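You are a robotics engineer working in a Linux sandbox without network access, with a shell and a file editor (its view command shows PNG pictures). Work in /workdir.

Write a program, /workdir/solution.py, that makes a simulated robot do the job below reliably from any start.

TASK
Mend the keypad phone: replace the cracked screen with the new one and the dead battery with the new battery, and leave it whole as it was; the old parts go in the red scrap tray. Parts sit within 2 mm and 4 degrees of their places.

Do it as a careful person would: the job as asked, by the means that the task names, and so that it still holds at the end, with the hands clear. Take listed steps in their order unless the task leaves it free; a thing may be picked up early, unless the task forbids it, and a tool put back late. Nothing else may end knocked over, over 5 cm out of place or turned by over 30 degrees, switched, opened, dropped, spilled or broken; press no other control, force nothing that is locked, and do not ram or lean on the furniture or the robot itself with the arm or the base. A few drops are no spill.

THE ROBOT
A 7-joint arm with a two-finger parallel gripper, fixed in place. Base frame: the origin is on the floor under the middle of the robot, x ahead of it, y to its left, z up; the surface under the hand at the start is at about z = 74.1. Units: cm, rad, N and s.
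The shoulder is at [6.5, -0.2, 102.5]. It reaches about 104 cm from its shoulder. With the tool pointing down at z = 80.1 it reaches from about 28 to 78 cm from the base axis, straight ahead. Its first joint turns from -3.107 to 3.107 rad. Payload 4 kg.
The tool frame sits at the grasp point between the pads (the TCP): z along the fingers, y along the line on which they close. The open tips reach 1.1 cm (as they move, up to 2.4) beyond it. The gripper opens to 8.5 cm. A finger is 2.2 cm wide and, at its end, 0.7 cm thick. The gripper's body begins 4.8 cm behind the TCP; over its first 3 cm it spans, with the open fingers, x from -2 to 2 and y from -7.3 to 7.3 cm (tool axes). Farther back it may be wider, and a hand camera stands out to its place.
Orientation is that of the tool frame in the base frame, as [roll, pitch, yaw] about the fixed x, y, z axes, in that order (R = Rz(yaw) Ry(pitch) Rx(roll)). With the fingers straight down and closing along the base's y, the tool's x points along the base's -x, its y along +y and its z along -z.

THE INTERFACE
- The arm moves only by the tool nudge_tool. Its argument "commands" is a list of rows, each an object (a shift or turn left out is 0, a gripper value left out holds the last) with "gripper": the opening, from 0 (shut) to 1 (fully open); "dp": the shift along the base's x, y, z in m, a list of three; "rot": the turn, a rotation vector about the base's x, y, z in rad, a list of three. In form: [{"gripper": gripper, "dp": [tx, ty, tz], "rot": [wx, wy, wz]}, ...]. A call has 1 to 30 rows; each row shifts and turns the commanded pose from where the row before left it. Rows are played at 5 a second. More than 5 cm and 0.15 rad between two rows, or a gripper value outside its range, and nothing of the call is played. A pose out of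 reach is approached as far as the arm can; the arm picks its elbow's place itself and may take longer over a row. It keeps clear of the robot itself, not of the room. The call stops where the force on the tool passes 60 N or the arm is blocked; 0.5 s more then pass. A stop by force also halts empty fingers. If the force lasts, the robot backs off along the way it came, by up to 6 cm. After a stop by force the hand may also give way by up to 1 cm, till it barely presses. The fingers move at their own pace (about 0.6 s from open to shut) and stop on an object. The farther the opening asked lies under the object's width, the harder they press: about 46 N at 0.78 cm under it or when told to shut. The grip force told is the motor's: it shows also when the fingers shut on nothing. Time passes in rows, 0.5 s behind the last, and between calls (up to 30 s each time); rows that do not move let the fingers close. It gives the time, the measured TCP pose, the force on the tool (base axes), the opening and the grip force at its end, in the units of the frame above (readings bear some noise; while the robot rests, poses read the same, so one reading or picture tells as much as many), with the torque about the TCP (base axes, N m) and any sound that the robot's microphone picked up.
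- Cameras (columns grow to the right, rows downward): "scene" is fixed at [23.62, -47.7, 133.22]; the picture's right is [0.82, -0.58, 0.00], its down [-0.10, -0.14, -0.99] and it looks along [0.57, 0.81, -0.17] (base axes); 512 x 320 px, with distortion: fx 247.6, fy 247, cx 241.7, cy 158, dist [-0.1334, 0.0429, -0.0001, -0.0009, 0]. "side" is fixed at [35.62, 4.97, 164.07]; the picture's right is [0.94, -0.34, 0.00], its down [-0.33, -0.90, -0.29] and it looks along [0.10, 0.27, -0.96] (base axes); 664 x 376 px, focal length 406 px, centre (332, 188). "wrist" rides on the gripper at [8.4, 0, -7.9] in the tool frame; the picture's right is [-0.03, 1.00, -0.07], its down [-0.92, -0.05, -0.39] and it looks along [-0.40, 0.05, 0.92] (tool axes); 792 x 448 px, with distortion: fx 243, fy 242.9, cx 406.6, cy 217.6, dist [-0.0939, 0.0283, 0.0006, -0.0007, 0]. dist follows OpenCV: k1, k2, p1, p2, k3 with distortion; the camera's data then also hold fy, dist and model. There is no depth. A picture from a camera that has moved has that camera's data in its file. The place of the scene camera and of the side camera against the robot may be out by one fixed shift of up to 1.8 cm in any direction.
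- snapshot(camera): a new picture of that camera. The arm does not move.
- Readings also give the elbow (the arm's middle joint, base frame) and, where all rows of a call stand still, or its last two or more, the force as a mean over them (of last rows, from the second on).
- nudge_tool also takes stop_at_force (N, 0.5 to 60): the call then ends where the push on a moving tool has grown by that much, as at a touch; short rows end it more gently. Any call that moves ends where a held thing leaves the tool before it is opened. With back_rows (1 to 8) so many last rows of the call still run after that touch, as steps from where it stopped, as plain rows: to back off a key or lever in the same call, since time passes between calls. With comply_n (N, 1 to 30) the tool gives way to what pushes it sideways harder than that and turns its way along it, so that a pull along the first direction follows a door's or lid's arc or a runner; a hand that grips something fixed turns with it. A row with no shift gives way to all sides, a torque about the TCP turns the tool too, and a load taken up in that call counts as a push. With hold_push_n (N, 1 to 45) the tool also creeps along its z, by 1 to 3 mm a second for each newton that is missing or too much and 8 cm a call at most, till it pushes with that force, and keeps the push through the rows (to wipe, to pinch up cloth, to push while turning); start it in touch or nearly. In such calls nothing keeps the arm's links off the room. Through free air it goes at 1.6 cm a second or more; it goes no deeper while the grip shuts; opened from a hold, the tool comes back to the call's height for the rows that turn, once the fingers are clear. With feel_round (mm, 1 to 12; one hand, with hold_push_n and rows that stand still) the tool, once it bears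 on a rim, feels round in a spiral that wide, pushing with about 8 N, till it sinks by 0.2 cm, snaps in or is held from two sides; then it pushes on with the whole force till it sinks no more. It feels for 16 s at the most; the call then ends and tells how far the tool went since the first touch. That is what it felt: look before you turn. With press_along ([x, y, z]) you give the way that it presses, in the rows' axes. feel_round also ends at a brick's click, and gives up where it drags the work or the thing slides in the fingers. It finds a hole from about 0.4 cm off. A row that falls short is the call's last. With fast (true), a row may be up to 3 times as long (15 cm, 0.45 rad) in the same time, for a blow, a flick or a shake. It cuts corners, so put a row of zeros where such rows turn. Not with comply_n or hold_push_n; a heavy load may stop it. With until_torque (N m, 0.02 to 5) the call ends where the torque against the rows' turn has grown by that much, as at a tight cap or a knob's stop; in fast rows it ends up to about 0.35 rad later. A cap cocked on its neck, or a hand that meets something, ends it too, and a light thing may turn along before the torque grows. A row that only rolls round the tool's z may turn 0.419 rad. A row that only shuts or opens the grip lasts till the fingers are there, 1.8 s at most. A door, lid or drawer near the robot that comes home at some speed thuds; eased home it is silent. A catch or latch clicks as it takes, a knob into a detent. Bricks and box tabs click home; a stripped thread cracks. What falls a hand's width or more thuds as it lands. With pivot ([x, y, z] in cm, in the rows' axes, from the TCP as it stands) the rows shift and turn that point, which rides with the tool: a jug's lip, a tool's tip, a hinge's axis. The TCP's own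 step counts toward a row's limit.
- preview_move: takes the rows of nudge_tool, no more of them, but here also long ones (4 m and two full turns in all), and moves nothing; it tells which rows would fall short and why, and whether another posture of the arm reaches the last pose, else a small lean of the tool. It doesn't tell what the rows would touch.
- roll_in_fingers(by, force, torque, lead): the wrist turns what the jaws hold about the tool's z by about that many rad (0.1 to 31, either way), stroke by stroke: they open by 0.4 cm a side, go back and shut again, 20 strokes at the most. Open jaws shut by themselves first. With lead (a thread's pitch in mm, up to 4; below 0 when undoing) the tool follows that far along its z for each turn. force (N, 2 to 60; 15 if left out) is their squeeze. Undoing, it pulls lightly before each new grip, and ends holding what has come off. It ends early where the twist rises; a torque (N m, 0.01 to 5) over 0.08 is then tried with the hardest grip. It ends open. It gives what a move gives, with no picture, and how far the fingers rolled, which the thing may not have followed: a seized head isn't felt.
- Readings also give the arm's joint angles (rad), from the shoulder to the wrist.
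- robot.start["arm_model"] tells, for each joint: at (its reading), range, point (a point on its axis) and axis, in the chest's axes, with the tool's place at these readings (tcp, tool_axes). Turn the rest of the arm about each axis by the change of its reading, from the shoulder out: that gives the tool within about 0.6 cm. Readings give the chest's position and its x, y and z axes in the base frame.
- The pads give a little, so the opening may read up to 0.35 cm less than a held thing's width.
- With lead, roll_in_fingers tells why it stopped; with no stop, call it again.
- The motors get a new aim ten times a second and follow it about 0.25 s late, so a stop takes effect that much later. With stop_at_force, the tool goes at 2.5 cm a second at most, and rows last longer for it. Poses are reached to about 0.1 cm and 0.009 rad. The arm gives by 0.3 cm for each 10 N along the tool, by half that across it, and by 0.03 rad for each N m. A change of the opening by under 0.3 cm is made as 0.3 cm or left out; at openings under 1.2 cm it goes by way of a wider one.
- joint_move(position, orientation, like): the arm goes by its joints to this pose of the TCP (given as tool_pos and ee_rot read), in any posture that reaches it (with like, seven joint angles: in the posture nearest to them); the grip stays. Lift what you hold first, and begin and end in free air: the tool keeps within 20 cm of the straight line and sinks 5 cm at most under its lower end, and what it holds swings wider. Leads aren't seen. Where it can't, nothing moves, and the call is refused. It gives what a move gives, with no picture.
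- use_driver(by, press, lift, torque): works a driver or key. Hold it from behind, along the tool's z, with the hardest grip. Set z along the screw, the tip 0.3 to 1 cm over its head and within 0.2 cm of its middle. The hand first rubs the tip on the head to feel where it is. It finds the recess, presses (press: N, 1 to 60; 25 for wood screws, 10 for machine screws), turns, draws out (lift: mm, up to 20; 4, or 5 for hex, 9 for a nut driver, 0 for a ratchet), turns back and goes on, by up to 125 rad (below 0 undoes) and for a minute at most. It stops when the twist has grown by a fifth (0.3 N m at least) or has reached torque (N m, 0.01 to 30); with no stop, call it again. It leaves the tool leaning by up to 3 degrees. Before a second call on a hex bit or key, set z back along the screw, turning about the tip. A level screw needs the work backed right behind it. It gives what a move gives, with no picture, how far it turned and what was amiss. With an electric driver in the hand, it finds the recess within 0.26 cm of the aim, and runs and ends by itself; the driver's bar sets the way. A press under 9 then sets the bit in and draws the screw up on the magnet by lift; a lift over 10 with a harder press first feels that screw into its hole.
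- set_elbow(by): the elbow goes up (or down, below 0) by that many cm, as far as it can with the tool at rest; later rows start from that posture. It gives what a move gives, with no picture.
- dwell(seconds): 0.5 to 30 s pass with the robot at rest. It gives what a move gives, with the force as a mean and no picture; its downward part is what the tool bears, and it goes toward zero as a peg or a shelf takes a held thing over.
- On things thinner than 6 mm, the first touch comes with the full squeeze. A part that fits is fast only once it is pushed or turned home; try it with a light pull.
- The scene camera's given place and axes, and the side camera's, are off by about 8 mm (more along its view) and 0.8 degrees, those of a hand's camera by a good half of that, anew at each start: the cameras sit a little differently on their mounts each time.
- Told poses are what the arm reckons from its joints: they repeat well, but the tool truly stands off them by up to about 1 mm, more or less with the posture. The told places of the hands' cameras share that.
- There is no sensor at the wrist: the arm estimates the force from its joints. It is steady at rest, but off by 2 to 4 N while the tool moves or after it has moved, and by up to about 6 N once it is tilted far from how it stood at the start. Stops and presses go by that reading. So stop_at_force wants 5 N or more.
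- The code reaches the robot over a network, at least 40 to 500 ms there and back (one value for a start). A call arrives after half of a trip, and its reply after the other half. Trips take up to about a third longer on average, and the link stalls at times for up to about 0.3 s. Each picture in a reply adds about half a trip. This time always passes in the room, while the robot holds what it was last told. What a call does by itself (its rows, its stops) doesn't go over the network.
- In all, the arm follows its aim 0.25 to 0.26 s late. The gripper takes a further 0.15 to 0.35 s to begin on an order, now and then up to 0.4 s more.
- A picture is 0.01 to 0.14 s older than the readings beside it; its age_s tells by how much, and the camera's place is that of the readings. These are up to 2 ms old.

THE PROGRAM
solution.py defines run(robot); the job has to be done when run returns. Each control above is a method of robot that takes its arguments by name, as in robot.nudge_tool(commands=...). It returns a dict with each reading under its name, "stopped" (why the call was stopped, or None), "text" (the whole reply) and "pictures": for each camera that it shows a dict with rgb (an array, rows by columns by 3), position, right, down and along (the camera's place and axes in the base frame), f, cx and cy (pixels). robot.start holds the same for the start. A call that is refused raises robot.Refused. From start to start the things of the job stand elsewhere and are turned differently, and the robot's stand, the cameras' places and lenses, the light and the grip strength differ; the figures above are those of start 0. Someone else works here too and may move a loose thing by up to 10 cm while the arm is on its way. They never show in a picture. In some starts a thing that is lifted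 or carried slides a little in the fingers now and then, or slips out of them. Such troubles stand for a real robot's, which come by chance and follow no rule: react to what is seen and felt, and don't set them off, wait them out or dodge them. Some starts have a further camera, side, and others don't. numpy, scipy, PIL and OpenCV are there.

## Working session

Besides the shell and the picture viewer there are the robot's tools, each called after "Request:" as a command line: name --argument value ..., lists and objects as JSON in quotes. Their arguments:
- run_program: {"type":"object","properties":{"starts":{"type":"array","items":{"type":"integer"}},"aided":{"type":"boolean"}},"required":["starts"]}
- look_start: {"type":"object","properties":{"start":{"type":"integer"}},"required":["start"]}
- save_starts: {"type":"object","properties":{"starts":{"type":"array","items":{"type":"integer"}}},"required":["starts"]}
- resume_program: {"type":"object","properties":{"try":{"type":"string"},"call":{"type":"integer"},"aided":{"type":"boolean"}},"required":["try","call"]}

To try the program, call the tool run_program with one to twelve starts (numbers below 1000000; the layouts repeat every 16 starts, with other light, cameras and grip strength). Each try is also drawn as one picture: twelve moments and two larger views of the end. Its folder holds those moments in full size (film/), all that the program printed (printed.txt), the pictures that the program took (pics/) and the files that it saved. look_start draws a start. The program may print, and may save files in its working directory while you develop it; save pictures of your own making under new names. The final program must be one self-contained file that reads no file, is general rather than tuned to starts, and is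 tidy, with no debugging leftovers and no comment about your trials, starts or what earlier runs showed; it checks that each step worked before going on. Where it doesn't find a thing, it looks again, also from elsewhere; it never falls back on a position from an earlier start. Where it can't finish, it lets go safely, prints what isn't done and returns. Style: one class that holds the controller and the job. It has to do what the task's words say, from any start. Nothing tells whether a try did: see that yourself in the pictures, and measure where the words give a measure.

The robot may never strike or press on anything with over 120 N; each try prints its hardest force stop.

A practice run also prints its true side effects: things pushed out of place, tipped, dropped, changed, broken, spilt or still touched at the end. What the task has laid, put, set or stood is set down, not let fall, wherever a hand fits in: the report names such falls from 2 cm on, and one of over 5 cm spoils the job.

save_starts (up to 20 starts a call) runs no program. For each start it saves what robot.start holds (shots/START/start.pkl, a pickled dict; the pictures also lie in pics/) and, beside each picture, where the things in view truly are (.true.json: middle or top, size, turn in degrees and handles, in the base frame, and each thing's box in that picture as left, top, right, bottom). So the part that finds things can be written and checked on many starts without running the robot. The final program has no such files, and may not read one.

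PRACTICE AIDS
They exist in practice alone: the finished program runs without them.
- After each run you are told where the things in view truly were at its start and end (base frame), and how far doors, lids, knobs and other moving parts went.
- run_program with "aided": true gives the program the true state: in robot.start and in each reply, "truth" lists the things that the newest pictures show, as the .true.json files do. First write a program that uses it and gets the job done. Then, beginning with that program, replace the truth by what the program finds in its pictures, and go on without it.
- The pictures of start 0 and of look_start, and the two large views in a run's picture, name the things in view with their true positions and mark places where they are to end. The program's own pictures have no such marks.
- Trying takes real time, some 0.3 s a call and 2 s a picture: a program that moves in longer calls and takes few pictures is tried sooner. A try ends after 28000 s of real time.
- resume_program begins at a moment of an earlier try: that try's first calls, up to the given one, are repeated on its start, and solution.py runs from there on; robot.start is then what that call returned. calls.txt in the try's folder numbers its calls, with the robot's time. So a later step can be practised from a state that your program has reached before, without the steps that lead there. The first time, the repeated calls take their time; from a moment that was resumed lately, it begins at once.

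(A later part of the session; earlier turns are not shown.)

```bash
cd /workdir; ls runs | tail -20; cat runs/048_start155/log.txt | tail -120; df -h . | tail -1
```

```text
040_start54
041_start146
042_start146
043_start54
044_start54
045_start54
046_start54
047_start54
048_start149
048_start150
048_start151
048_start152
048_start153
048_start154
048_start155
048_start156
048_start157
048_start158
048_start159
048_start160
  31   52 touch_cover dz -0.039 [-1.2, -0.4, 5.4]
  32   53 calibrate True scale 0.968 [ 0.03  0.59 -0.19  0.    0.   -0.  ] [39.37 48.75 77.37  0.    0.    1.01] f 206.6
  53   80 inspect cover True views [10, 11, 12] first 0.82 best 0.82 seat [-0.008 -0.006 -0.14   0.     0.    -0.001] h 3.39 moved [-0.01 -0.01 -0.14] true [-0.02 -0.06 -0.21] 0
  53   80 grasp cover [0 0 0] cost 7.7 [ 0.   -0.    2.29 -0.    0.    0.  ]
  65   95 pick cover True view 13 gap-w -0.04 ff 89.8 lag 0.03 [-3.0, 1.2, 0.5]
  65   95 carry cover to [ -8.   -13.    -3.41   0.     0.    -0.  ]
  66   98 heard pop [-1.6, 1.7, -0.1]
  71  106 set_down cover [ 0.06  0.    0.73 -0.   -0.    0.  ] [-2.3, 2.4, 5.5]
  85  120 inspect cover True views [14, 15, 16] first 0.80 best 0.80 out [ -8.026 -12.96   -3.529   0.      0.     -0.   ] h 0.00 moved [-0.09  0.04 -0.73] true [-0.07 -0.07 -0.2 ] 0
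  94  129 inspect cracked screen True views [17, 18, 19] first 0.97 best 0.97 seat [-0.012 -0.013 -0.002  0.     0.     0.   ] h 4.38 moved [-0.01 -0.01 -0.  ] true [-0.05 -0.02 -0.14] 0
 109  148 grasp cracked screen [0 0 0] cost 3.8 [ 0.   -0.    2.36 -0.    0.   -0.  ]
 121  163 pick cracked screen True view 25 gap-w -0.01 ff 23.7 lag 0.06 [-1.3, 0.3, 3.8]
 121  163 carry cracked screen to [-11.35  14.82  -3.01   0.     0.    -0.34]
 131  177 set_down cracked screen [ 0.04 -0.05  0.01  0.01  0.    0.01] [-0.5, 1.0, 4.5]
 145  191 inspect cracked screen True views [26, 27, 28] first 0.89 best 0.89 out [-13.508  14.781  -3.988   0.      0.     -0.333] h 0.39 moved [-0.    0.02 -0.02] true [-0.07 -0.01 -0.13] 0
 157  205 inspect cover True views [30, 31, 32] first 0.81 best 0.81 out [ -8.016 -12.96   -3.529   0.      0.      0.   ] h 0.00 moved [0.01 0.   0.  ] true [-0.07 -0.06 -0.2 ] 0
 166  214 inspect board True views [33, 34, 35] first 0.79 best 0.79 seat [-0.031 -0.006 -0.019  0.     0.     0.002] h 4.21 moved [-0.03 -0.01 -0.02] true [-0.04 -0.08 -0.26] 0
 166  214 grasp board [0 0 0] cost 6.8 [ 1.84  0.    1.51 -0.   -0.    0.  ]
 179  230 pick board True view 36 gap-w -0.02 ff 90.6 lag 0.03 [-0.1, 1.8, 1.1]
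 179  230 carry board to [ -2.26 -12.96  -1.74   0.     0.     0.  ]
 184  236 held board view 37 first 0.81 [-0.07  0.01  0.   -0.    0.01  0.  ] best 0.81 [-0.07  0.01  0.   -0.    0.01  0.  ]
 191  245 set_down board [-0.01  0.03 -0.03 -0.01  0.    0.  ] [-0.5, 0.7, 2.4]
 205  259 inspect board True views [38, 39, 40] first 0.83 best 0.83 out [ -2.256 -12.899  -2.538   0.      0.      0.   ] h 1.69 moved [0.01 0.03 0.04] true [-0.04 -0.06 -0.28] 0
 214  268 inspect dead battery True views [41, 42, 43] first 0.94 best 0.94 seat [ 0.007 -0.011 -0.025  0.     0.     0.   ] h 3.39 moved [ 0.01 -0.01 -0.03] true [-0.03 -0.01 -0.17] 0
 217  272 grasp dead battery [0 0 0] cost 4.2 [ 0.    0.    2.47  0.   -0.    0.  ]
 228  286 pick dead battery True view 45 gap-w -0.04 ff 32.8 lag 0.02 [-0.2, -0.4, 2.8]
 228  286 carry dead battery to [-9.35 20.52 -3.01  0.    0.   -0.33]
 238  300 set_down dead battery [ 0.05  0.   -0.   -0.   -0.   -0.  ] [-1.2, -0.5, 5.9]
 252  315 inspect dead battery True views [46, 47, 48] first 0.89 best 0.89 out [-8.534 20.531 -3.048  0.     0.    -0.337] h 0.36 moved [-0.03  0.02 -0.03] true [-0.06 -0.04 -0.19] 0
 276  357 inspect new battery True views [54, 55, 56] first 0.95 best 0.95 out [ 10.975 -17.355  -2.445   0.143   0.305  -0.378] h 0.97 moved [-0.24 -0.16  0.54] true [-0.09  0.02 -0.11] 19
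 276  357 grasp new battery [ 0.   0.3 -1.5] cost 13.1 [-1.8   0.03  2.69 -0.01 -0.3   0.  ]
 289  375 pick new battery True view 57 gap-w -0.04 ff 26.1 lag 0.07 [-0.2, 2.6, 0.9]
 289  375 carry new battery to [-0.78  0.    0.    0.    0.   -0.  ]
 294  382 held new battery view 58 first 0.91 [ 0.08  0.    0.   -0.   -0.03 -0.  ] best 0.91 [ 0.08  0.    0.   -0.   -0.03 -0.  ]
 299  389   peck [-0.01 -0.04  0.22 -0.   -0.01 -0.  ] [-2.6, -1.6, 6.9]
 302  394   peck [ 0.07  0.01  0.3  -0.   -0.01 -0.  ] [-2.0, -1.9, 8.0]
 305  398   peck [-0.06  0.03  0.13 -0.   -0.01 -0.  ] [-0.5, -0.1, 5.9]
 305  398 insert new battery
 305  398 EVENT pecks new battery 3
 319  413 inspect new battery True views [59, 60, 61] first 0.95 best 0.95 seat [-0.032  0.029 -0.028  0.     0.    -0.001] h 3.39 moved [ 0.02  0.   -0.16] true [-0.09 -0.03 -0.17] 0
 328  421 inspect board True views [62, 63, 64] first 0.83 best 0.83 out [ -2.251 -12.892  -2.565   0.      0.      0.   ] h 1.66 moved [ 0.    0.01 -0.03] true [-0.04 -0.05 -0.3 ] 0
 328  421 grasp board [0 0 0] cost 6.8 [ 1.84  0.    1.51  0.   -0.    0.  ]
 341  438 pick board True view 65 gap-w -0.02 ff 90.0 lag -0.09 [-1.8, 0.0, 2.2]
 341  438 carry board to [ 0.    0.    0.81  0.    0.   -0.  ]
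 346  444 held board view 66 first 0.81 [-0.09 -0.01  0.    0.    0.02 -0.  ] best 0.81 [-0.09 -0.01  0.    0.    0.02 -0.  ]
 353  453   peck [ 0.01 -0.01  0.04 -0.    0.01  0.  ] [-1.6, -1.1, 4.0]
 353  453 insert board
 367  468 inspect board True views [67, 68, 69] first 0.79 best 0.79 seat [ 0.016 -0.019  0.006  0.     0.     0.006] h 4.23 moved [ 0.01 -0.01 -0.04] true [-0.   -0.05 -0.23] 0
 367  468 inspect keypad True views [67, 68, 69] first 0.83 best 0.83 seat [ 0.05  -0.052  0.033  0.     0.     0.004] h 4.41 moved [ 0.05 -0.05  0.03] true [-0.05 -0.05 -0.31] 0
 376  477 inspect microphone True views [70, 71, 72] first 0.96 best 0.96 seat [-0.014 -0.032  0.064  0.     0.     0.03 ] h 4.45 moved [-0.01 -0.03  0.06] true [-0.07  0.   -0.06] 0
 385  486 inspect earpiece True views [73, 74, 75] first 0.83 best 0.83 seat [ 0.01   0.01  -0.018  0.     0.     0.006] h 4.36 moved [ 0.01  0.01 -0.02] true [-0.07  0.02 -0.18] 0
 406  526 inspect new screen False views [80, 81, 82] first 0.00 best 0.00
 415  538 inspect new screen True views [83, 84, 85] first 0.97 best 0.97 out [ 10.96  -10.147  -3.344   0.      0.     -0.386] h 1.04 moved [-0.2  -0.14  0.62] true [-0.02  0.02 -0.19] 0
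 415  538 grasp new screen [ 0.   0.3 -1.5] cost 13.2 [-1.78  0.    2.59 -0.   -0.3   0.  ]
 428  554 pick new screen True view 86 gap-w -0.01 ff 27.1 lag 0.07 [1.2, 0.3, 2.1]
 428  554 carry new screen to [ 2.2  -0.01  0.97  0.    0.    0.01]
 430  558 EVENT DROP@430
 430  558 stopped in row 5: the held thing left the tool; the commanded pose is now the measured one [0.4, 2.8, -0.2] [ 3.26 -7.63  4.21] [0.852, 0.798, 0.019, 1.494, -0.061, 0.546, 0.113] 3.43
 430  558 EVENT carry failed new screen
 444  575 inspect new screen True views [87, 88, 89] first 0.00 best 0.95 out [ 5.643 -8.119 -4.381  0.     0.    -0.387] h 0.00 moved [ 2.72 -0.01 -4.98] true [-0.08  0.02 -0.22] 0
 444  575 grasp new screen [0 0 0] cost 3.8 [-0.    0.    2.36 -0.   -0.    0.  ]
 457  596 pick new screen True view 90 gap-w -0.01 ff 32.2 lag 0.04 [-1.6, 1.4, 2.3]
 457  596 carry new screen to [ 2.2  -0.01  0.97  0.    0.    0.01]
 462  604 held new screen view 91 first 0.76 [-0.06  0.01  0.    0.    0.   -0.  ] best 0.76 [-0.06  0.01  0.    0.    0.   -0.  ]
 469  612   peck [ 0.04 -0.01 -0.06  0.    0.    0.  ] [0.3, 1.7, 4.8]
 469  612 insert new screen
 483  626 inspect new screen True views [92, 93, 94] first 0.98 best 0.98 seat [ 0.043 -0.015 -0.01   0.     0.     0.008] h 4.37 moved [-0.01  0.    0.05] true [-0.02  0.02 -0.15] 0
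 492  636 inspect cover True views [95, 96, 97] first 0.81 best 0.81 out [ -8.042 -12.92   -3.529   0.      0.      0.005] h 0.00 moved [-0.03  0.04  0.  ] true [-0.02 -0.06 -0.2 ] 0
 492  636 grasp cover [0 0 0] cost 7.7 [ 0.   -0.    2.29 -0.   -0.    0.  ]
 505  653 pick cover True view 98 gap-w -0.04 ff 90.3 lag -0.01 [-0.2, 2.3, 1.8]
 505  653 carry cover to [ 0.    0.    0.12  0.    0.   -0.  ]
 510  661 held cover view 99 first 0.33 [-0.11 -0.   -0.    0.    0.02 -0.  ] best 0.71 [ 0.11  0.17 -0.62  0.    0.03 -0.  ]
 510  661 EVENT slid cover [ 0.11 -0.62  0.03]
 517  670   peck [ 0.01  0.1   0.44 -0.    0.01  0.  ] [-5.4, 5.2, 10.4]
 525  679   peck [ 0.07  0.08  0.44 -0.    0.01  0.  ] [-11.0, 0.6, 9.2]
 533  689   peck [-0.18 -0.09  0.7   0.    0.01  0.  ] [-7.1, 6.5, 12.5]
 541  699   peck [ 0.04 -0.08  0.7   0.    0.01  0.  ] [-2.1, -3.1, 23.0]
 549  708   peck [ 0.08 -0.1   0.61  0.01  0.    0.  ] [-4.5, -2.0, 27.8]
 557  718   peck [ 0.28 -0.09  0.59  0.   -0.   -0.  ] [-7.2, -15.1, 33.4]
 560  722 heard snap [-3.7, -4.1, 25.1]
 560  722   peck [ 0.09  0.11  0.22 -0.04 -0.01 -0.  ] [-3.7, -4.1, 25.1]
 563  727   peck [ 0.06  0.13  0.06 -0.01 -0.01 -0.  ] [-6.1, -1.0, 19.3]
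 563  727 insert cover
 563  727 EVENT pecks cover 8
 577  742 inspect cover True views [100, 101, 102] first 0.91 best 0.91 seat [ 0.002 -0.005 -0.143  0.     0.    -0.   ] h 3.39 moved [-0.06 -0.13 -0.21] true [-0.02 -0.05 -0.22] 0
 586  751 inspect cracked screen True views [103, 104, 105] first 0.90 best 0.90 out [-13.505  14.804  -3.994   0.      0.     -0.333] h 0.39 moved [-0.    0.02 -0.01] true [-0.09  0.01 -0.14] 0
 598  763 inspect dead battery True views [107, 108, 109] first 0.90 best 0.90 out [-8.522 20.536 -3.04   0.     0.    -0.337] h 0.37 moved [0.01 0.01 0.01] true [-0.05 -0.02 -0.18] 0
 602  769 EVENT BAD keypad [-4.3  2.  -3.5] -13.0 24
/dev/vda        252G  7.9G   74G  10% /
```

```bash
cd /workdir/dev; sed -n 278,540p main.py
```

```text
        """Takes the part, if a last look from just above shows it still there."""
        tool, self.width, self.close_views = part.pose @ grasp.pose, grasp.width, []
        self.travel(tool @ self.pose(-2 * UP), grasp.width + 0.8)
        score, pose = self.fit(part.model, [self.snapshot()], part.pose, (0.5, 0.5, 0, 0, 0, 0.1))
        if score < 0.35 or self.misfit(part, pose, part.pose).max() > 0.35:
            return False
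        self.settle(tool @ self.pose(-1.5 * UP))
        if self.move(tool, step=0.3, stop_at_force=14) and self.lag() < 0.25:
            self.set_opening(*np.add(grasp.width, part.closing))
            self.held = inv(self.tool) @ part.pose
            self.held[:3, :3] = inv(grasp.pose)[:3, :3]
            self.held[1, 3] = 0
            if self.holds():
                return True
        self.missed_grasps.append(tool)
        return False

    def holds(self):
        return -0.5 < self.gap - self.width < 0.3 and self.squeeze > 1.2

    def centre(self, part):
        """Sweeps a tiny part sideways into its seat by closing the fingers loosely just over the brackets."""
        beyond = self.pose((0, -0.14 * np.sign((inv(part.seat) @ part.pose)[1, 3]), 0))
        self.hover(part, part.seat @ beyond, 0.33, part.size[1] + 2)
        self.set_opening(*np.add(part.size[1], (1.2, 0.8, 0.45, 0.1, 0.8)))
        self.move(self.raised(self.tool, 2))

    def drag(self, part, goal):
        """Slides a part that the fingers can't get round to the goal, with their shut ends on its top."""
        self.hover(part, part.pose, part.size[2] + 0.8, 0)
        if self.touch_down(1.8):
            # The arm gives a little, so the hand goes farther than the part has to.
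            more = 1 + 0.3 / self.misfit(part, part.pose, goal).max()
            shift, turn = self.difference(part.pose, goal)
            way = self.pose(part.pose[:3, 3] + more * shift * (1, 1, 0), more * turn * UP) @ self.pose(-part.pose[:3, 3])
            if self.move(way @ self.aim, step=0.1, stop_at_force=20):
                part.pose = goal
        self.move(self.raised(self.tool, 2))

    def hover(self, part, pose, height, opening):
        """Brings the fingertips to that height over a pose of the part, without passing its far end."""
        tips = self.apply(pose, (min(part.grip[0] * self.scale, part.size[0] / 2 - 1.1), 0, height))
        tools = [self.tips_at(tips + 1.1 * np.sin(lean) * UP, self.heading(self.phone), lean, opening)
                 for lean in (0, 0.1, 0.2, 0.4, 0.6)]
        tool, self.close_views = next(filter(self.reachable, tools), tools[-1]), []
        self.travel(self.raised(tool, 0.5), opening)
        self.settle(tool)

    def turn_over(self, part):
        """Takes a part that lies on its face to an open place, and stands it on end so far that it tips over."""
        self.survey()
        places = self.map.points[(self.map.room > 3.9) & ~self.over_holder(self.map.points, 7.5)]
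        costs = abs(norm((places - self.shoulder)[:, :2], axis=1) - TURNING_RADIUS)
        place = places[np.argmin(costs + 0.05 * norm(places - part.pose[:3, 3], axis=1))]
        spot = self.pose(place, UP * self.azimuth(place))
        self.park(part, spot)
        length, width, height = part.size
        grasps = [self.tips_at((length / 2 - 1.4, 0, 0.05 - lean), 0, lean, width) for lean in (-0.5, -0.4, -0.3)]
        grasp = next((grasp for grasp in grasps if self.reachable(spot @ grasp)), grasps[-1])
        on_end = spot @ self.pose((length / 2, 0, 0.6), (0, -1.9, 0)) @ self.pose((length / 2, 0, -height)) @ grasp
        if (self.pick(part, SimpleNamespace(pose=grasp, width=width)) and self.move(self.raised(self.aim, 4))
                and self.move(self.raised(on_end, 2)) and self.move(on_end, step=0.5, stop_at_force=14)):
            self.release()
            part.model = part.front
        else:
            self.let_go(part)
        self.move(self.hand(place + 14 * UP, self.azimuth(place), 0.3))
        self.face(self.azimuth(place))

    def open_place(self, part):
        """The part's pose a little farther out on the bare mat."""
        self.survey()
        outline = self.grid(*part.size[:2] / 2, 0.25)
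        poses = [self.pose((4 * np.cos(angle), 4 * np.sin(angle), 0)) @ part.pose for angle in np.arange(0, 6.3, 0.2)]
        return max(poses, key=lambda pose: self.mapped(self.map.room, self.apply(pose, outline)).mean())

    def carry(self, part, goal):
        """Carries the held part low to above the goal; it enters and leaves its seat sideways."""
        start, low, lane = part.pose, self.mat_z + 4.5, self.phone[2, 3] + part.lane * self.scale
        from_seat, to_seat = self.misfit(part, start, part.seat).max() < 0.6, goal is part.seat
        stops = [(start, lane if from_seat else low), (goal, lane if to_seat else low)]
        if from_seat != to_seat:
            side = np.sign((inv(part.seat) @ (start if to_seat else goal))[1, 3])
            stops.insert(1, (part.seat @ self.pose((0, 7 * side, 0)), lane))
        free_way = [stop[:3, 3] for stop, _ in stops[int(from_seat):len(stops) - int(to_seat)]]
        if free_way and self.over_holder(np.linspace(free_way[0], free_way[-1]), 1.5).any():
            stops = [(stop, max(lane, self.phone[2, 3] + 2.6 * self.scale)) for stop in (start, goal)]
        for stop, height in stops:
            above = self.raised(stop, max(height - stop[2, 3], 0.6))
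            if not (self.move(above @ inv(self.held), step=0.4 if stop is start else 2.0) and self.holds()):
                return False
        return True

    def measure_held(self, part):
        """Looks whether the part has slid in the fingers, and if so, how it lies now."""
        view, expected = self.snapshot(), self.tool @ self.held
        score, pose = self.fit(part.model, [view], expected, (0.3, 0.03, 0, 0, 0.02, 0), (0.2, 0.12, 0.12))
        if score > 0.55 and self.misfit(part, pose, expected)[0] < 0.2 and self.misfit(part, pose, expected)[2] < 0.35:
            return
        seeds = [expected @ self.pose((along, 0, up), (0, pitch, 0))
                 for along, up, pitch in product((0, -0.6, 0.6), (0, -0.4), (0, -0.2, 0.2))]
        best, pose = max((self.fit(part.model, [view], seed, (0.3, 0.03, 0.02, 0, 0.05, 0)) for seed in seeds),
                         key=lambda fit: fit[0] - 0.1 * self.misfit(part, fit[1], expected).max())
        if best > max(0.6, score - 0.02):
            self.held = inv(self.tool) @ pose

    def insert(self, part):
        """Lowers the part into its seat; where it stays high, it feels for a lower place round about."""
        self.measure_held(part)
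        tries = []
        for x, y in ((0, 0), (0.14, 0), (-0.14, 0), (0, 0.12), (0, -0.12), (0.28, 0), (-0.28, 0)):
            tool = part.seat @ self.pose((x, y, 0)) @ inv(self.held)
            height = self.probe(tool)
            if height < 0.15 or not self.holds():
                return
            tries.append((height + 0.3 * np.hypot(x, y), tool))
            self.move(self.raised(tool, 0.6), step=0.3)
        self.probe(min(tries, key=lambda entry: entry[0])[1])

    def probe(self, tool):
        """Comes down lightly onto the pose; gives the height over it at which the hand is held up."""
        self.settle(self.raised(tool, 0.6))
        self.move(self.raised(tool, -0.17), step=0.12)
        return self.tool[2, 3] - tool[2, 3]

    def set_down(self, part, spot):
        if part.name == "board":
            self.measure_held(part)
            self.settle(self.raised(spot @ inv(self.held), 0.3))
            self.move(self.raised(spot @ inv(self.held), -0.08), step=0.1)
        else:
            self.move(self.raised(spot @ inv(self.held), 0.7), step=1.0, stop_at_force=14)
            self.touch_down(2)

    def let_go(self, part):
        """Ends a failed try: what is still in the fingers is set down where it is."""
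        if self.held is not None:
            if self.squeeze > 1.2:
                self.touch_down(7)
            part.pose = self.tool @ self.held
            self.release()
        self.move(self.raised(self.tool, 2), step=1.0)

    def release(self):
        self.move(self.raised(self.aim, max(0, self.lag() - 0.05)), step=0.2)
        self.set_opening(self.gap + 0.8)
        self.held = None
        self.move(self.raised(self.aim, 2), step=0.7)

    # ------------------------------------------------------------------ finding things

    def find_phone(self):
        """Finds the phone and calibrates the wrist camera, the heights and the sizes on it."""
        mat = self.find_mat()
        self.face(self.azimuth(mat))
        model = self.make_model(PHONE)
        for swing in (0, 0.3, -0.3, 0.6, -0.6):
            view = self.look(self.shoulder + self.apply(self.pose(turn=UP * swing), mat - self.shoulder), 28, 0.4)
            if any(self.calibrate(model, view, pose) for pose in self.search(model, [view], [self.mat_z + 3.4], 1.05)):
                return self.list_parts()
        raise RuntimeError("the phone is not to be seen")

    def list_parts(self):
        """Each part's model is that of the face which lies up; its back is plain."""
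        for name, (look, place, grip, closing, lane) in PARTS.items():
            front, seat = self.make_model(look), self.phone @ self.pose(np.multiply(place, self.scale))
            self.parts[name] = SimpleNamespace(
                name=name, model=front, front=front, back=self.make_model(look[:1]), size=front.size * self.scale,
                seat=seat, grip=grip, closing=closing, lane=lane, pose=None if name.startswith("new") else seat)

    def find_mat(self):
        """The middle of the blue work mat, from the pictures at the start."""
        points = self.grid(100, 100, 1.0) + (*self.shoulder[:2], self.mat_z)
        radius = norm((points - self.shoulder)[..., :2], axis=-1)
        votes = np.zeros(radius.shape)
        for picture in self.robot.start["pictures"].values():
            view = self.make_view(picture)
            brightness = view.rgb.min(-1)
            white = np.median(self.tint(view.rgb[brightness >= np.percentile(brightness, 85)]), axis=0)
            blueness = (self.tint(self.colours(view, points)) - white).min(-1)
            votes = np.maximum(votes, np.clip(blueness - 0.1, 0, 0.08) * self.in_picture(view, points))
        votes = ndimage.gaussian_filter(votes * (radius > 30) * (radius < 95), 18)
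        return points.reshape(-1, 3)[np.where((radius > 45) & (radius < 70), votes, -1).argmax()]

    def calibrate(self, model, overview, pose):
        """Fits the phone's pose, its size and the camera's seat on the hand to views from all round."""
        top, yaw = pose[:3, 3] + UP * 1.73, self.heading(pose)
        views = [overview]
        for x, y, turn, lean in ((0, 0, 1.3, 0.5), (-1, 6, 0, 0.25), (1, 0, 0, 0), (-1, -6, 0, 0.25), (0, 0, -1.3, -0.1)):
            views.append(self.look(top + pose[:3, :3] @ (x, y, 0), 9, lean, yaw + turn))
        matches = []
        for view in views:
            heights = np.linspace(-0.2, 0.2, 9) * (view.pose[2, 3] - top[2])
            seeds = [seed for height in heights for _, seed in
                     self.candidates(model, view, top + UP * height, 4, 1, yaw + np.linspace(-0.14, 0.14, 5))]
            score, seen = max((self.fit(model, [view], seed, reaches=(0.3, 0.2, 0.12)) for seed in seeds),
                              key=lambda fit: fit[0], default=(0, None))
            if score > 0.5:
                matches.append(self.match(model, view, seen, 0.12))
        if len(matches) < 5:
            return False
        spread = np.array((3, 3, 3, 0, 0, 0.3, 1, 1, 1, 0.03, 0.03, 0.03, 0.1))
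        pose = self.solve(matches, self.solve(matches, pose, spread, 100), spread, 3)
        score, self.phone = self.fit(model, views, pose, spread, (0.15, 0.12, 0.12))
        if score < 0.62:
            self.camera_fix, self.scale = np.eye(4), 1.0
            return False
        self.phone[2, 3] = self.touch_cover() - 1.73 * self.scale
        self.move(self.raised(self.tool, 2))
        spread[2] = 0
        self.phone = self.fit(model, views, self.solve(matches, self.phone, spread, 3), spread, (0.15, 0.12))[1]
        self.mat_z = self.phone[2, 3] - 3.2 - 0.22 * self.scale
        self.balance_colours(overview)
        return True

    def touch_cover(self):
        """Sets the fingertips on the cover, beside the screen; gives the height at which they rest."""
        opening = 3.7 * self.scale
        tips = self.apply(self.phone, np.multiply((0.9, 0, 1.73), self.scale))
        tool = self.tips_at(tips + 0.6 * UP, self.heading(self.phone), 0, opening)
        self.travel(tool, opening)
        self.settle(tool)
        if not self.touch_down(2):
            raise RuntimeError("the fingers don't feel the cover")
        return self.tool[2, 3] - self.tip_length(self.gap)

    def balance_colours(self, view):
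        """Takes the keys for white, and notes the mat's tint."""
        keys = self.apply(self.phone, (self.grid(1.4, 1.6, 0.1) + (-3.1, 0, 1.87)) * self.scale)
        white = self.colours(view, keys).mean((0, 1))
        self.gains = white.mean() / white
        around = self.apply(self.phone, self.grid(12, 20, 0.5)) * (1, 1, 0) + UP * self.mat_z
        self.mat_tint = np.median(self.tint(self.colours(view, around) * self.gains)[self.visible(view, around)], axis=0)

    def locate(self, part):
        """Measures where the part lies: near where it was, or else anywhere on the table, or on its other face."""
        for model in (part.model, part.back if part.model is part.front else part.front):
            part.model = model
            if part.pose is not None and self.inspect(part, part.pose):
                return part.pose
            for height in (26, 17):
                for guess in self.search(model, self.survey(height), (self.mat_z + 0.4, self.phone[2, 3] + 1), 0.9):
                    if self.inspect(part, guess):
                        return part.pose
        raise RuntimeError(f"the {part.name} is not to be found")

    def search(self, model, views, levels, least):
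        """The likeliest poses of the model at these heights, best first."""
        found = []
        for view, level in product(views, levels):
            centre = np.append(view.pose[:2, 3], level + model.size[2])
            found += [(likeness + self.judge(model, [view], seed)[0], seed)
                      for likeness, seed in self.candidates(model, view, centre, 24, 3)]
        places = []
        for score, pose in sorted(found, key=lambda entry: -entry[0]):
            if score > least and all(norm(pose[:2, 3] - other[:2, 3]) > 4 for other in places):
                places.append(pose)
        return places[:3]

    def inspect(self, part, guess):
        """Measures the part from three close views round the guess; tells whether it is there."""
        for _ in range(2):
            views = self.look_closely(guess[:3, 3])
```

```bash
cd /workdir/dev; sed -n 540,782p main.py
```

```text
            views = self.look_closely(guess[:3, 3])
            score, pose = self.recognise(part, views, guess)
            if score < 0.75:
                levels = {round(max(guess[2, 3], self.mat_z)), round(self.mat_z + 0.4)}
                for view, level in product(views, levels):
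                    centre = np.append(guess[:2, 3], level + part.model.size[2])
                    for _, seed in self.candidates(part.model, view, centre, 12, 3):
                        other_score, other = self.recognise(part, views, seed)
                        if other_score > score + 0.02:
                            score, pose = other_score, other
            if score < 0.62:
                return False
            near, guess = norm(pose[:2, 3] - guess[:2, 3]) < 3, pose
            if near:
                break
            self.close_views = []
        hover = self.apply(pose, self.corners(part))[:, 2].min() - self.mat_z
        part.pose = self.raised(pose, -hover) if -0.13 < hover < 0.27 else pose
        return True

    def recognise(self, part, views, seed):
        """Judges a part from the seed, either way round, and doesn't take one screen for the other."""
        half_turn = self.pose(turn=UP * np.pi)
        score, pose = self.judge(part.model, views, seed)
        if part.model is part.back or part.name in TINY:
            # These look the same from both ends.
            pose = pose if pose[:3, 0] @ self.phone[:3, 0] > 0 else pose @ half_turn
        elif score > 0.5:
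            turned = self.judge(part.model, views, pose @ half_turn)
            score, pose = max((score, pose), turned, key=lambda fit: fit[0] + 0.02 * fit[1][:3, 0] @ self.phone[:3, 0])
        if part.model is part.back or part.name.endswith("screen"):
            score *= self.lined(views, pose) == (part.model is self.parts["cracked screen"].front)
        return score, pose

    def lined(self, views, pose):
        """Whether the middle of a part shows fine lines, such as cracks, in every view; a glare shows in some only."""
        middle = self.apply(pose, (self.grid(1.4, 1.4, 0.04) + (0.23, 0, 0.45)) * self.scale)
        greys = [self.colours(view, middle).mean(-1) for view in views if self.visible(view, middle).all()]
        return min(((cv2.GaussianBlur(grey, (0, 0), 2) - cv2.GaussianBlur(grey, (0, 0), 6)).std() for grey in greys),
                   default=0) > 2

    def look_closely(self, point):
        """Three views of the place; the last ones serve as long as the hand has touched nothing."""
        level, span = (self.phone[2, 3], 5) if self.over_holder(point) else (self.mat_z, 6.5)
        centre = np.append(point[:2], level + 1)
        if not self.close_views or norm(centre - self.close_views[0].subject) > 3.2:
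            frame = self.pose(centre, UP * self.azimuth(centre))
            self.close_views = [self.look(self.apply(frame, offset), 7, 0.25, self.azimuth(centre))
                                for offset in ((-1.5, span, 0), (-1.5, -span, 0), (1, 0, 0))]
            self.close_views[0].subject = centre
        return self.close_views

    def survey(self, height=26):
        """Looks over the whole mat and maps where it is bare."""
        frame = self.raised(self.phone, self.mat_z - self.phone[2, 3])
        views = [self.look(self.apply(frame, (-1, y, 0)), height, 0.4) for y in (26, 9, -9, -26)]
        points = self.apply(frame, self.grid(40, 55, 0.5))
        bare = ndimage.binary_opening(self.bare_mat(views, points), iterations=2) & ~self.over_holder(points)
        pieces = ndimage.label(bare)[0]
        bare &= np.isin(pieces, pieces[self.over_holder(points, 5)])
        cover = self.parts["cover"]
        bare &= (abs(self.apply(inv(cover.pose), points))[..., :2] > cover.size[:2] / 2).any(-1)
        spanned = ndimage.distance_transform_edt(ndimage.distance_transform_edt(~bare) < 20) >= 20
        self.map = SimpleNamespace(frame=frame, points=points, room=0.5 * ndimage.distance_transform_edt(bare),
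                                   beyond=0.5 * ndimage.distance_transform_edt(~spanned))
        return views

    def mapped(self, layer, points):
        cells = np.round(2 * self.apply(inv(self.map.frame), points)[..., 1::-1] + (np.array(layer.shape) - 1) / 2)
        return layer[tuple(np.moveaxis(np.clip(cells, 0, np.array(layer.shape) - 1).astype(int), -1, 0))]

    def overhang(self, tool):
        """How far the wrist camera stands out over the open mat, where the leaflet may be."""
        camera = (tool @ self.mount)[:3, 3]
        return self.mapped(self.map.beyond, camera + 1.5 * self.phone[:3, 0])

    def free_spot(self, back, front, half_width):
        """A bare place on the mat near the phone, with that much room along and across it."""
        self.survey()
        outline = self.grid((front - back) / 2, half_width, 1.0).reshape(-1, 3) + ((front + back) / 2, 0, 0)
        places = self.map.points[::2, ::2][self.map.room[::2, ::2] > half_width]
        options = []
        for turn, lean in product(np.linspace(-1.6, 1.6, 17), (0, 0.2, 0.4)):
            yaw = self.heading(self.phone) + turn
            room = self.mapped(self.map.room, places[:, None] + self.apply(self.pose(turn=UP * yaw), outline)).min(1)
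            costs = norm(places - self.phone[:3, 3], axis=1) + 6 * abs(turn) + 30 * lean - 12 * np.minimum(room, 2.5)
            options += [(cost, yaw, lean, place) for cost, place in zip(costs[room > 0], places[room > 0])]
        for _, yaw, lean, place in sorted(options, key=lambda option: option[0]):
            spot = self.pose(place, UP * yaw)
            tools = [self.hand(self.apply(spot, (x, 0, 4)), yaw, lean) for x in (0, max(0, front - 4))]
            if all(self.reachable(tool) and self.overhang(tool) < 1 for tool in tools):
                return spot
        raise RuntimeError("there is no free place on the mat")

    def find_tray(self):
        """Measures the scrap tray's rim from straight above it."""
        for _ in range(4):
            close = self.tray is not None
            views = [self.look(self.tray.pose[:3, 3] - 2 * self.phone[:3, 0], 22, 0.4)] if close else self.survey()
            points = self.raised(self.map.frame, 2.5)
            points = self.apply(points, self.grid(30, 50, 0.2))
            redness = np.max([-self.tint(self.colours(view, points))[..., 0] * self.visible(view, points)
                              for view in views], axis=0)
            red = ndimage.binary_opening(redness > max(0.45, 0.68 * np.sort(redness, axis=None)[-800]))
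            labels, count = ndimage.label(red)
            previous, self.tray = self.tray, None
            if count:
                rim = points[labels == 1 + np.bincount(labels.ravel())[1:].argmax()]
                middle, size, angle = cv2.minAreaRect(rim[:, :2].astype(np.float32))
                if min(size) > 5:
                    yaw = np.radians(angle + 90 * (size[1] > size[0]))
                    self.tray = SimpleNamespace(pose=self.pose((*middle, self.mat_z + 0.4), UP * yaw),
                                                size=np.sort(size)[::-1], red=rim)
                    if close and norm(previous.pose[:2, 3] - middle) < 2.5:
                        return
        raise RuntimeError("the scrap tray is not to be found")

    def tray_spot(self):
        """A place in the emptier half of the tray, square to its walls."""
        self.find_tray()
        tray = self.tray
        halves = [self.apply(tray.pose, (side * 0.2 * tray.size[0], 0, 0)) for side in (-1, 1)]
        place = max(halves, key=lambda half: (norm((tray.red - half)[:, :2], axis=1) < 2.5).sum())
        turn = (self.heading(tray.pose) - self.azimuth(place) + np.pi / 4) % (np.pi / 2) - np.pi / 4
        return self.pose(place, UP * (self.azimuth(place) + turn))

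    def in_tray(self, pose):
        if self.over_holder(pose[:3, 3]):
            return False
        self.find_tray()
        return (abs((inv(self.tray.pose) @ pose)[:3, 3]) < np.append(self.tray.size / 2 - 1.5, 1.6)).all()

    def bare_mat(self, views, points):
        """Which points on the table show the mat's colour in one of the views."""
        bare = np.zeros(points.shape[:-1], bool)
        along = self.mat_tint / norm(self.mat_tint)
        for view in views:
            tint = self.tint(self.colours(view, points))
            bare |= ((tint @ along > 0.65 * norm(self.mat_tint)) & (abs(tint @ (along[1], -along[0])) < 0.15)
                     & self.visible(view, points))
        return bare

    # ------------------------------------------------------------------ fitting a look to pictures

    def make_model(self, look):
        """A look's template, its colour samples and its edges with the colour step across each."""
        colours = np.array([patch[5] or SHADE for patch in look] + [MAT], float)
        known = np.array([None not in patch for patch in look] + [False])
        edges = []
        for (number, (x, y, length, width, z, _)), (nx, ny) in product(enumerate(look), ((1, 0), (-1, 0), (0, 1), (0, -1))):
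            side = width if nx else length
            count = 0 if z is None else max(2, round(side / 0.35))
            for along in (np.arange(count) - (count - 1) / 2) * 0.88 * side / max(count, 1):
                edges.append((x + nx * length / 2 + ny * along, y + ny * width / 2 + nx * along, z, nx, ny, 0, number))
        points, normals, owner = np.split(np.array(edges), (3, 6), axis=1)
        deep, inside, outside = (self.paint(look, points + offset * normals) for offset in (-0.2, -0.02, 0.02))
        rim = ~(known[inside] & known[outside])
        keep = (inside == owner[:, 0]) & (outside < inside) & ~(rim & (deep != inside))
        steps = colours[outside] - colours[inside]
        size = np.array(look[0][2:5])
        canvas = self.paint(look, self.grid(*((size[:2] * 3.4 + 3) // 1 / 6 + 0.01), 1 / 18))
        face = self.grid(*(size[:2] / 2 - 0.1), 0.15).reshape(-1, 3)
        face = face[known[self.paint(look, face)]]
        face[:, 2] = [look[number][4] for number in self.paint(look, face)]
        return SimpleNamespace(
            size=size, points=points[keep], normals=normals[keep], rim=rim[keep],
            steps=(steps / (norm(steps, axis=1, keepdims=True) + 1e-9))[keep], wall=np.where(known[inside], 1, -1)[keep],
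            templates=[cv2.GaussianBlur(self.tones(np.where(canvas[..., None] < 0, ground, colours[canvas])), (0, 0), 2.5)[::3, ::3]
                       for ground in GROUNDS],
            face=face, face_tones=self.tones(colours[self.paint(look, face)]))

    @staticmethod
    def paint(look, points):
        """The number of the uppermost rectangle at each point, -1 beside them all."""
        numbers = np.full(points.shape[:-1], -1)
        for number, (x, y, length, width, _, _) in enumerate(look):
            numbers[(abs(points[..., 0] - x) < length / 2) & (abs(points[..., 1] - y) < width / 2)] = number
        return numbers

    def candidates(self, model, view, centre, radius, count, yaws=np.radians(np.arange(0, 360, 10))):
        """The best matches (likeness, pose) of the template in the level plane round the centre."""
        cell = self.scale / 6
        half = radius + norm(model.size) * self.scale / 2 + 1
        points = centre + self.grid(half, half, cell)
        seen = self.visible(view, points)
        if not seen.any():
            return []
        plan = self.tones(self.colours(view, points, 0.5 * cell * view.focal[0] / norm(view.pose[:3, 3] - centre)))
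        plan[~seen] = np.median(plan[seen], axis=0)
        # Grain keeps blank areas from matching.
        plan += np.random.default_rng(0).normal(0, 5, plan.shape)
        found = []
        for yaw in yaws:
            turn = cv2.getRotationMatrix2D((len(plan) // 2,) * 2, np.degrees(yaw), 1)
            turned = cv2.warpAffine(plan, turn, plan.shape[:2], flags=cv2.INTER_NEAREST)
            scores = np.max([cv2.matchTemplate(turned, each, cv2.TM_CCOEFF_NORMED) for each in model.templates], axis=0)
            for row, column in np.argwhere((scores == cv2.dilate(scores, np.ones((13, 13)))) & (scores > 0.3)):
                shift = cell * np.array((column - scores.shape[1] // 2, row - scores.shape[0] // 2, 0))
                if norm(shift) < radius:
                    found.append((scores[row, column], yaw, shift))
        best = []
        for likeness, yaw, shift in sorted(found, key=lambda entry: -entry[0]):
            pose = self.pose(centre, UP * yaw) @ self.pose(shift - UP * model.size[2] * self.scale)
            if all(norm(pose[:3, 3] - other[:3, 3]) > 1.5 or pose[:3, 0] @ other[:3, 0] < 0.8 for _, other in best):
                best.append((likeness, pose))
            if len(best) == count:
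                break
        return best

    def judge(self, model, views, seed):
        """Fits the part from the seed; the score (0 to 1) counts both its edges and its colours."""
        reaches = np.minimum((0.5, 0.4, 0.3, 0.2, 0.12, 0.12), model.size[0] / 4)
        free = self.fit(model, views, seed, reaches=reaches)
        fits = [self.fit(model, views, self.pose(start[:3, 3], UP * self.heading(start)), (1, 1, 0.5, 0, 0, 0.3), reaches)
                for start in (seed, free[1])]
        # Things mostly lie level, so a tilted pose has to fit clearly better; tiny parts don't show their tilt.
        score, pose = max(fits, key=lambda fit: fit[0])
        if free[0] > score + 0.03 and model.size[0] > 2:
            score, pose = free
        points, likeness = self.apply(pose, model.face * self.scale), 0
        for view in views:
            seen = self.visible(view, points)
            if seen.mean() > 0.6:
                shown, expected = self.tones(self.colours(view, points[None, seen]))[0], model.face_tones[seen]
                likeness = max(likeness, self.likeness(shown, expected))
        return score * min(1, likeness / 0.7), pose

    @staticmethod
    def likeness(shown, expected):
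        """Compares a plain face by its colour, and any other by its pattern."""
        if (expected == expected[0]).all():
            return 1 - norm(shown - expected) / norm(expected)
        shown, expected = (tones - tones.mean(0) * (1, 0, 0) for tones in (shown, expected))
        return (shown * expected).sum() / (norm(shown) * norm(expected) + 1e-9)

    def fit(self, model, views, pose, spread=(1, 1, 0.5, 0.15, 0.15, 0.3), reaches=(0.4, 0.3, 0.2, 0.12, 0.12)):
        """Moves the model until its edges lie on those in the views; gives their agreement and the pose."""
        for reach in reaches:
            matches = [match for match in (self.match(model, view, pose, reach) for view in views) if match]
            if not matches:
                return 0.0, pose
            pose = self.solve(matches, pose, spread, 10 * reach)
        return np.concatenate([match.agreement for match in matches]).mean(), pose
```

```bash
cd /workdir/dev; cat sv.py; cat ld.py; cat wrap.py; cat mk.py; cat s0.py; python sv.py 2 1 48_155:92,94,99,100
```

```text
from ld import *
ims=[];lab=[]
for a in sys.argv[3:]:
    run,ns=a.split(':'); r,s=run.split('_'); m=SimpleNamespace(run=glob.glob('/workdir/runs/%03d_start%s'%(int(r),s))[0])
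    for n in ns.split(','): v=view(m,int(n)); ims.append(v.raw); lab.append(s+' '+n)
montage(ims,int(sys.argv[1]),'/workdir/tmp/a.png',float(sys.argv[2]),lab)
import sys,pickle,glob,cv2,numpy as np,importlib
sys.path.insert(0,'/workdir/dev')
from types import SimpleNamespace
from numpy.linalg import inv,norm
from scipy.spatial.transform import Rotation
import main
from m2 import montage
np.set_printoptions(precision=3, suppress=True, linewidth=220)
def six(T): return np.r_[T[:3,3],Rotation.from_matrix(T[:3,:3]).as_rotvec()]
def load(run):
    run=glob.glob('/workdir/runs/'+run)[-1]
    st=pickle.load(open(run+'/state.pkl','rb'))
    m=main.PhoneMender.__new__(main.PhoneMender)
    for k,v in st.items(): setattr(m,k,v)
    m.parts={}
    if m.phone is not None: m.list_parts()
    m.run=run
    return m
def view(m,n):
    v=pickle.load(open(m.run+'/v%03d.pkl'%n,'rb'))
    v.raw=cv2.imdecode(v.rgb,1); v.rgb=v.raw.astype(np.float32)*v.gains; v.n=n; v.smooth=cv2.GaussianBlur(v.rgb,(0,0),0.8)
    v.T={t['name']:t for t in v.truth or []}
    return v
def rect(m,v,pose,hx,hy,cell=0.02,z=0):
    pts=m.apply(pose,m.grid(hx,hy,cell)+(0,0,z))
    return np.clip(m.sample(v.rgb,m.project(v,pts)),0,255).astype(np.uint8)[::-1]
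def blank():
    m=main.PhoneMender.__new__(main.PhoneMender); m.camera_fix=np.eye(4); m.scale=1.0; m.shoulder=np.array([6,0,102.5]); m.mat_z=74.1; m.gains=np.ones(3,np.float32); return m
def overviews():
    out=[]
    for r in sorted(glob.glob('/workdir/runs/*')):
        try:
            if glob.glob(r+'/data.pkl'):
                d=pickle.load(open(r+'/data.pkl','rb')); v=d['views']['o']; v.raw=v.rgb; v.rgb=v.rgb.astype(np.float32); v.smooth=cv2.GaussianBlur(v.rgb,(0,0),0.8); T=d['truth']
                T={t['name']:t for t in T} if isinstance(T,list) else T
            elif glob.glob(r+'/v000.pkl'):
                v=view(SimpleNamespace(run=r),0); T=v.T
            else: continue
            out.append((r.split('/')[-1],v,T['front cover']))
        except KeyError as e: pass
    return out
import re
def inspections(pat,names='.*'):
    for r in sorted(glob.glob('/workdir/runs/'+pat)):
        if not glob.glob(r+'/state.pkl'): continue
        m=load(r.split('/')[-1])
        for l in open(r+'/log.txt'):
            g=re.search(r'inspect (%s) True views \[(.*?)\].*?(seat|out) \[(.*?)\]'%names,l)
            if g and g[2]:
                part=m.parts[g[1]]; x=np.array(g[4].split(),float)
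                yield r.split('/')[-1],m,part,[int(n) for n in g[2].split(',')],part.seat@m.pose(x[:3],x[3:]),g[3]

# ---------------------------------------------------------------- development wrapper
import pickle, time, traceback
np.set_printoptions(precision=2, suppress=True, linewidth=220)
def six(T): return None if T is None else np.r_[T[:3,3],Rotation.from_matrix(T[:3,:3]).as_rotvec()]
class Dev(PhoneMender):
    first={}; sc=[]; fits=[]; picks=0; np=0; nv=0; nc=-1; t=0; inject=None
    def __init__(s,robot,state=None):
        s.L=open('log.txt','w'); s.truth={}; s.ev=[]
        if state and 'wrist' not in (robot.start.get('pictures') or {}):
            robot.start['pictures']=robot.snapshot(camera='wrist')['pictures']; s.nc+=1
        super().__init__(robot)
        if state:
            vars(s).update(state); s.list_parts()
    def log(s,*a): print('%4d %4.0f'%(s.nc,s.t),*a,file=s.L,flush=True)
    def event(s,t): s.ev.append(t); s.log('EVENT',t)
    def read(s,o):
        s.nc+=1; s.t=o['time_s']; s.o=o; r=super().read(o)
        if o.get('heard'): s.log('heard',o['heard'],o['force'])
        if o['stopped'] or 'out of reach' in o['text']:
            if 'left the tool' not in o['text']: s.event('stop@%d %s'%(s.nc,str(o['stopped'] or '        reach')[8:42]))
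            elif s.held is not None: s.event('DROP@%d'%s.nc)
            s.log(o['stopped'],o['force'],six(inv(s.phone)@s.tool)[:3] if s.phone is not None else '',o['joint angles'],o['finger_gap'])
        return r
    def snapshot(s):
        s.move(s.aim); o=s.robot.snapshot(camera='wrist'); s.nc+=1
        for t in o.get('truth') or []: s.truth[t['name']]=t|{'n':s.nv}; s.first.setdefault(t['name'],t)
        p=o['pictures']['wrist']; v=s.make_view(p); v.n=s.nv
        w=SimpleNamespace(**vars(v)); w.smooth=None; w.rgb=cv2.imencode('.png',p['rgb'])[1]; w.gains=s.gains; w.truth=o.get('truth'); w.held=s.held; w.call=s.nc
        pickle.dump(w,open('v%03d.pkl'%s.nv,'wb')); s.nv+=1
        return v
    def state(s): return {k:getattr(s,k) for k in 'camera_fix scale mat_z mat_tint phone gains mount shoulder tray map'.split()}|{'poses':{n:p.pose for n,p in s.parts.items()}}
    def calibrate(s,*a):
        r=super().calibrate(*a); s.log('calibrate',r,'scale %.3f'%s.scale,six(s.camera_fix),six(s.phone),'f',a[1].focal[0])
        if not r: s.event('calibration failed')
        return r
    def touch_cover(s):
        r=super().touch_cover(); s.log('touch_cover dz %.3f'%(r-1.73*s.scale-s.phone[2,3]),s.o['force']); return r
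    def recognise(s,part,views,seed):
        r=super().recognise(part,views,seed); s.sc.append(r[0]); return r
    def inspect(s,part,guess):
        s.sc=[]; r=super().inspect(part,guess)
        t=s.truth.get({'cover':'front cover','board':'main board'}.get(part.name,part.name))
        seat=s.phone@s.pose(np.multiply(PARTS[part.name][1],s.scale))
        s.log('inspect',part.name,r,'views',[v.n for v in s.close_views],'first %.2f best %.2f'%(s.sc[0],max(s.sc)),*(['seat' if s.over_holder(part.pose[:3,3]) else 'out',np.array2string(six(inv(seat)@part.pose),precision=3),'h %.2f'%(part.pose[2,3]-s.mat_z),'moved',six(inv(guess)@part.pose)[:3]] if r else []),
              *(['true',s.apply(part.pose,UP*part.size[2]/2)-t['centre'],t['tilt']] if r and t and t['n']>=s.nv-3 else []))
        if not r and max(s.sc)>0: s.event('miss '+part.name)
        return r
    def pick(s,part,g):
        s.picks+=1; s.log('grasp',part.name,np.array(getattr(g,'option',0)),'cost %.1f'%getattr(g,'cost',0),six(g.pose@s.pose(turn=(-np.pi,0,0)))); n=len(s.missed_grasps)
        r=super().pick(part,g); s.log('pick',part.name,r,'view',s.nv-1,'gap-w %.2f'%(s.gap-g.width),'ff',s.o['finger_force'],'lag %.2f'%s.lag(),s.o['force'])
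        if not r: s.event(('pick failed ' if len(s.missed_grasps)>n else 'gone ')+part.name)
        return r
    def carry(s,part,g):
        s.log('carry',part.name,'to',six(inv(s.phone)@g))
        r=super().carry(part,g)
        if not r: s.event('carry failed '+part.name)
        return r
    def drag(s,part,goal):
        s.event('drag '+part.name); return super().drag(part,goal)
    def fit(s,*a,**k):
        r=super().fit(*a,**k); s.fits.append(r); return r
    def measure_held(s,part):
        s.fits=[]; h=s.held; r=super().measure_held(part); b=max(s.fits,key=lambda f:f[0]); f=s.fits[0]
        s.log('held',part.name,'view',s.nv-1,'first %.2f'%f[0],six(inv(s.tool@h)@f[1]),'best %.2f'%b[0],six(inv(s.tool@h)@b[1]))
        if s.held is not h: s.event('slid %s %s'%(part.name,six(inv(h)@s.held)[[0,2,4]].round(2)))
        return r
    def probe(s,tool):
        r=super().probe(tool); s.np+=1; s.log('  peck',six(inv(s.ins)@s.tool@s.held),s.o['force']); return r
    def insert(s,part):
        s.ins=part.seat; s.np=0; r=super().insert(part); s.log('insert',part.name)
        if s.np>1: s.event('pecks %s %d'%(part.name,s.np))
        return r
    def set_down(s,part,spot):
        r=super().set_down(part,spot); s.log('set_down',part.name,six(inv(spot)@s.tool@s.held),s.o['force']); return r
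def place(d,**k):
    for n,p in k.items(): d.parts[n.replace('_',' ')].pose=d.phone@d.pose(p[:3],(0,0,p[3] if len(p)>3 else 0))
def tail(n=3000):
    print(''.join(l[:170]+'\n' for l in open('log.txt').read().split('MARK')[-1].split('\n'))[-n:])
def tr(d,*names):
    for n in names: print(n,{k:d.truth[n][k] for k in ('centre','yaw','tilt','n')})
def guarded(d,f):
    t=time.process_time()
    try: f()
    except Exception: print(traceback.format_exc()[-600:],file=d.L); print(traceback.format_exc()[-150:])
    for a,b in [(n,n) for n in ('front cover','main board','keypad','microphone','earpiece')]+[('new screen','cracked screen'),('new battery','dead battery')]:
        p,q=d.truth.get(a),d.first.get(b)
        if p and q and f==d.mend and (a!='front cover' or p['n']>=d.nv-8) and (abs(np.subtract(p['centre'],q['centre'])).max()>0.15 or abs(p['yaw']-q['yaw'])>2.5 or p['tilt']>1): d.event('BAD %s %s %s %s'%(a,np.subtract(p['centre'],q['centre']),p['yaw']-q['yaw'],p['tilt']))
    pickle.dump(d.state(),open('state.pkl','wb')); d.L.close()
    print('cpu %.0f'%(time.process_time()-t),'picks',d.picks,'|'.join(d.ev)[:600])
def run(robot):
    d=Dev(robot); guarded(d,d.mend)
# usage: mk.py RUN < script  (script defines script(d))
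import sys,base64,glob
s=open('/workdir/dev/main.py').read()+open('/workdir/dev/wrap.py').read()
if len(sys.argv)>1:
    st=open(glob.glob('/workdir/runs/%s/state.pkl'%sys.argv[1])[0],'rb').read()
    import zlib,pickle
    d=pickle.loads(st); d['map']=None; d['tray']=None
    s+='\nimport base64\nSTATE=pickle.loads(base64.b64decode(%r))\n'%base64.b64encode(pickle.dumps(d))+sys.stdin.read()+'\ndef run(robot):\n    d=Dev(robot,STATE); guarded(d,lambda: script(d))\n'
open('/workdir/solution.py','w').write(s)
def rel(d,tag=''):
    d.truth={}; d.snapshot(); b=d.truth['main board']; print(tag,'board',b['centre'],b['tilt'],b['foot_top_z'],'toolz %.2f'%d.tool[2,3],d.gap,d.o['finger_force'],d.force,end=' ')
    for k in ('keypad','microphone','earpiece'):
        t=d.truth.get(k)
        if t: print(k[:3],d.phone[:3,:3].T@(np.subtract(t['centre'],b['centre'])),t['yaw']-b['yaw'],t['tilt'],end=' ')
    print()
```

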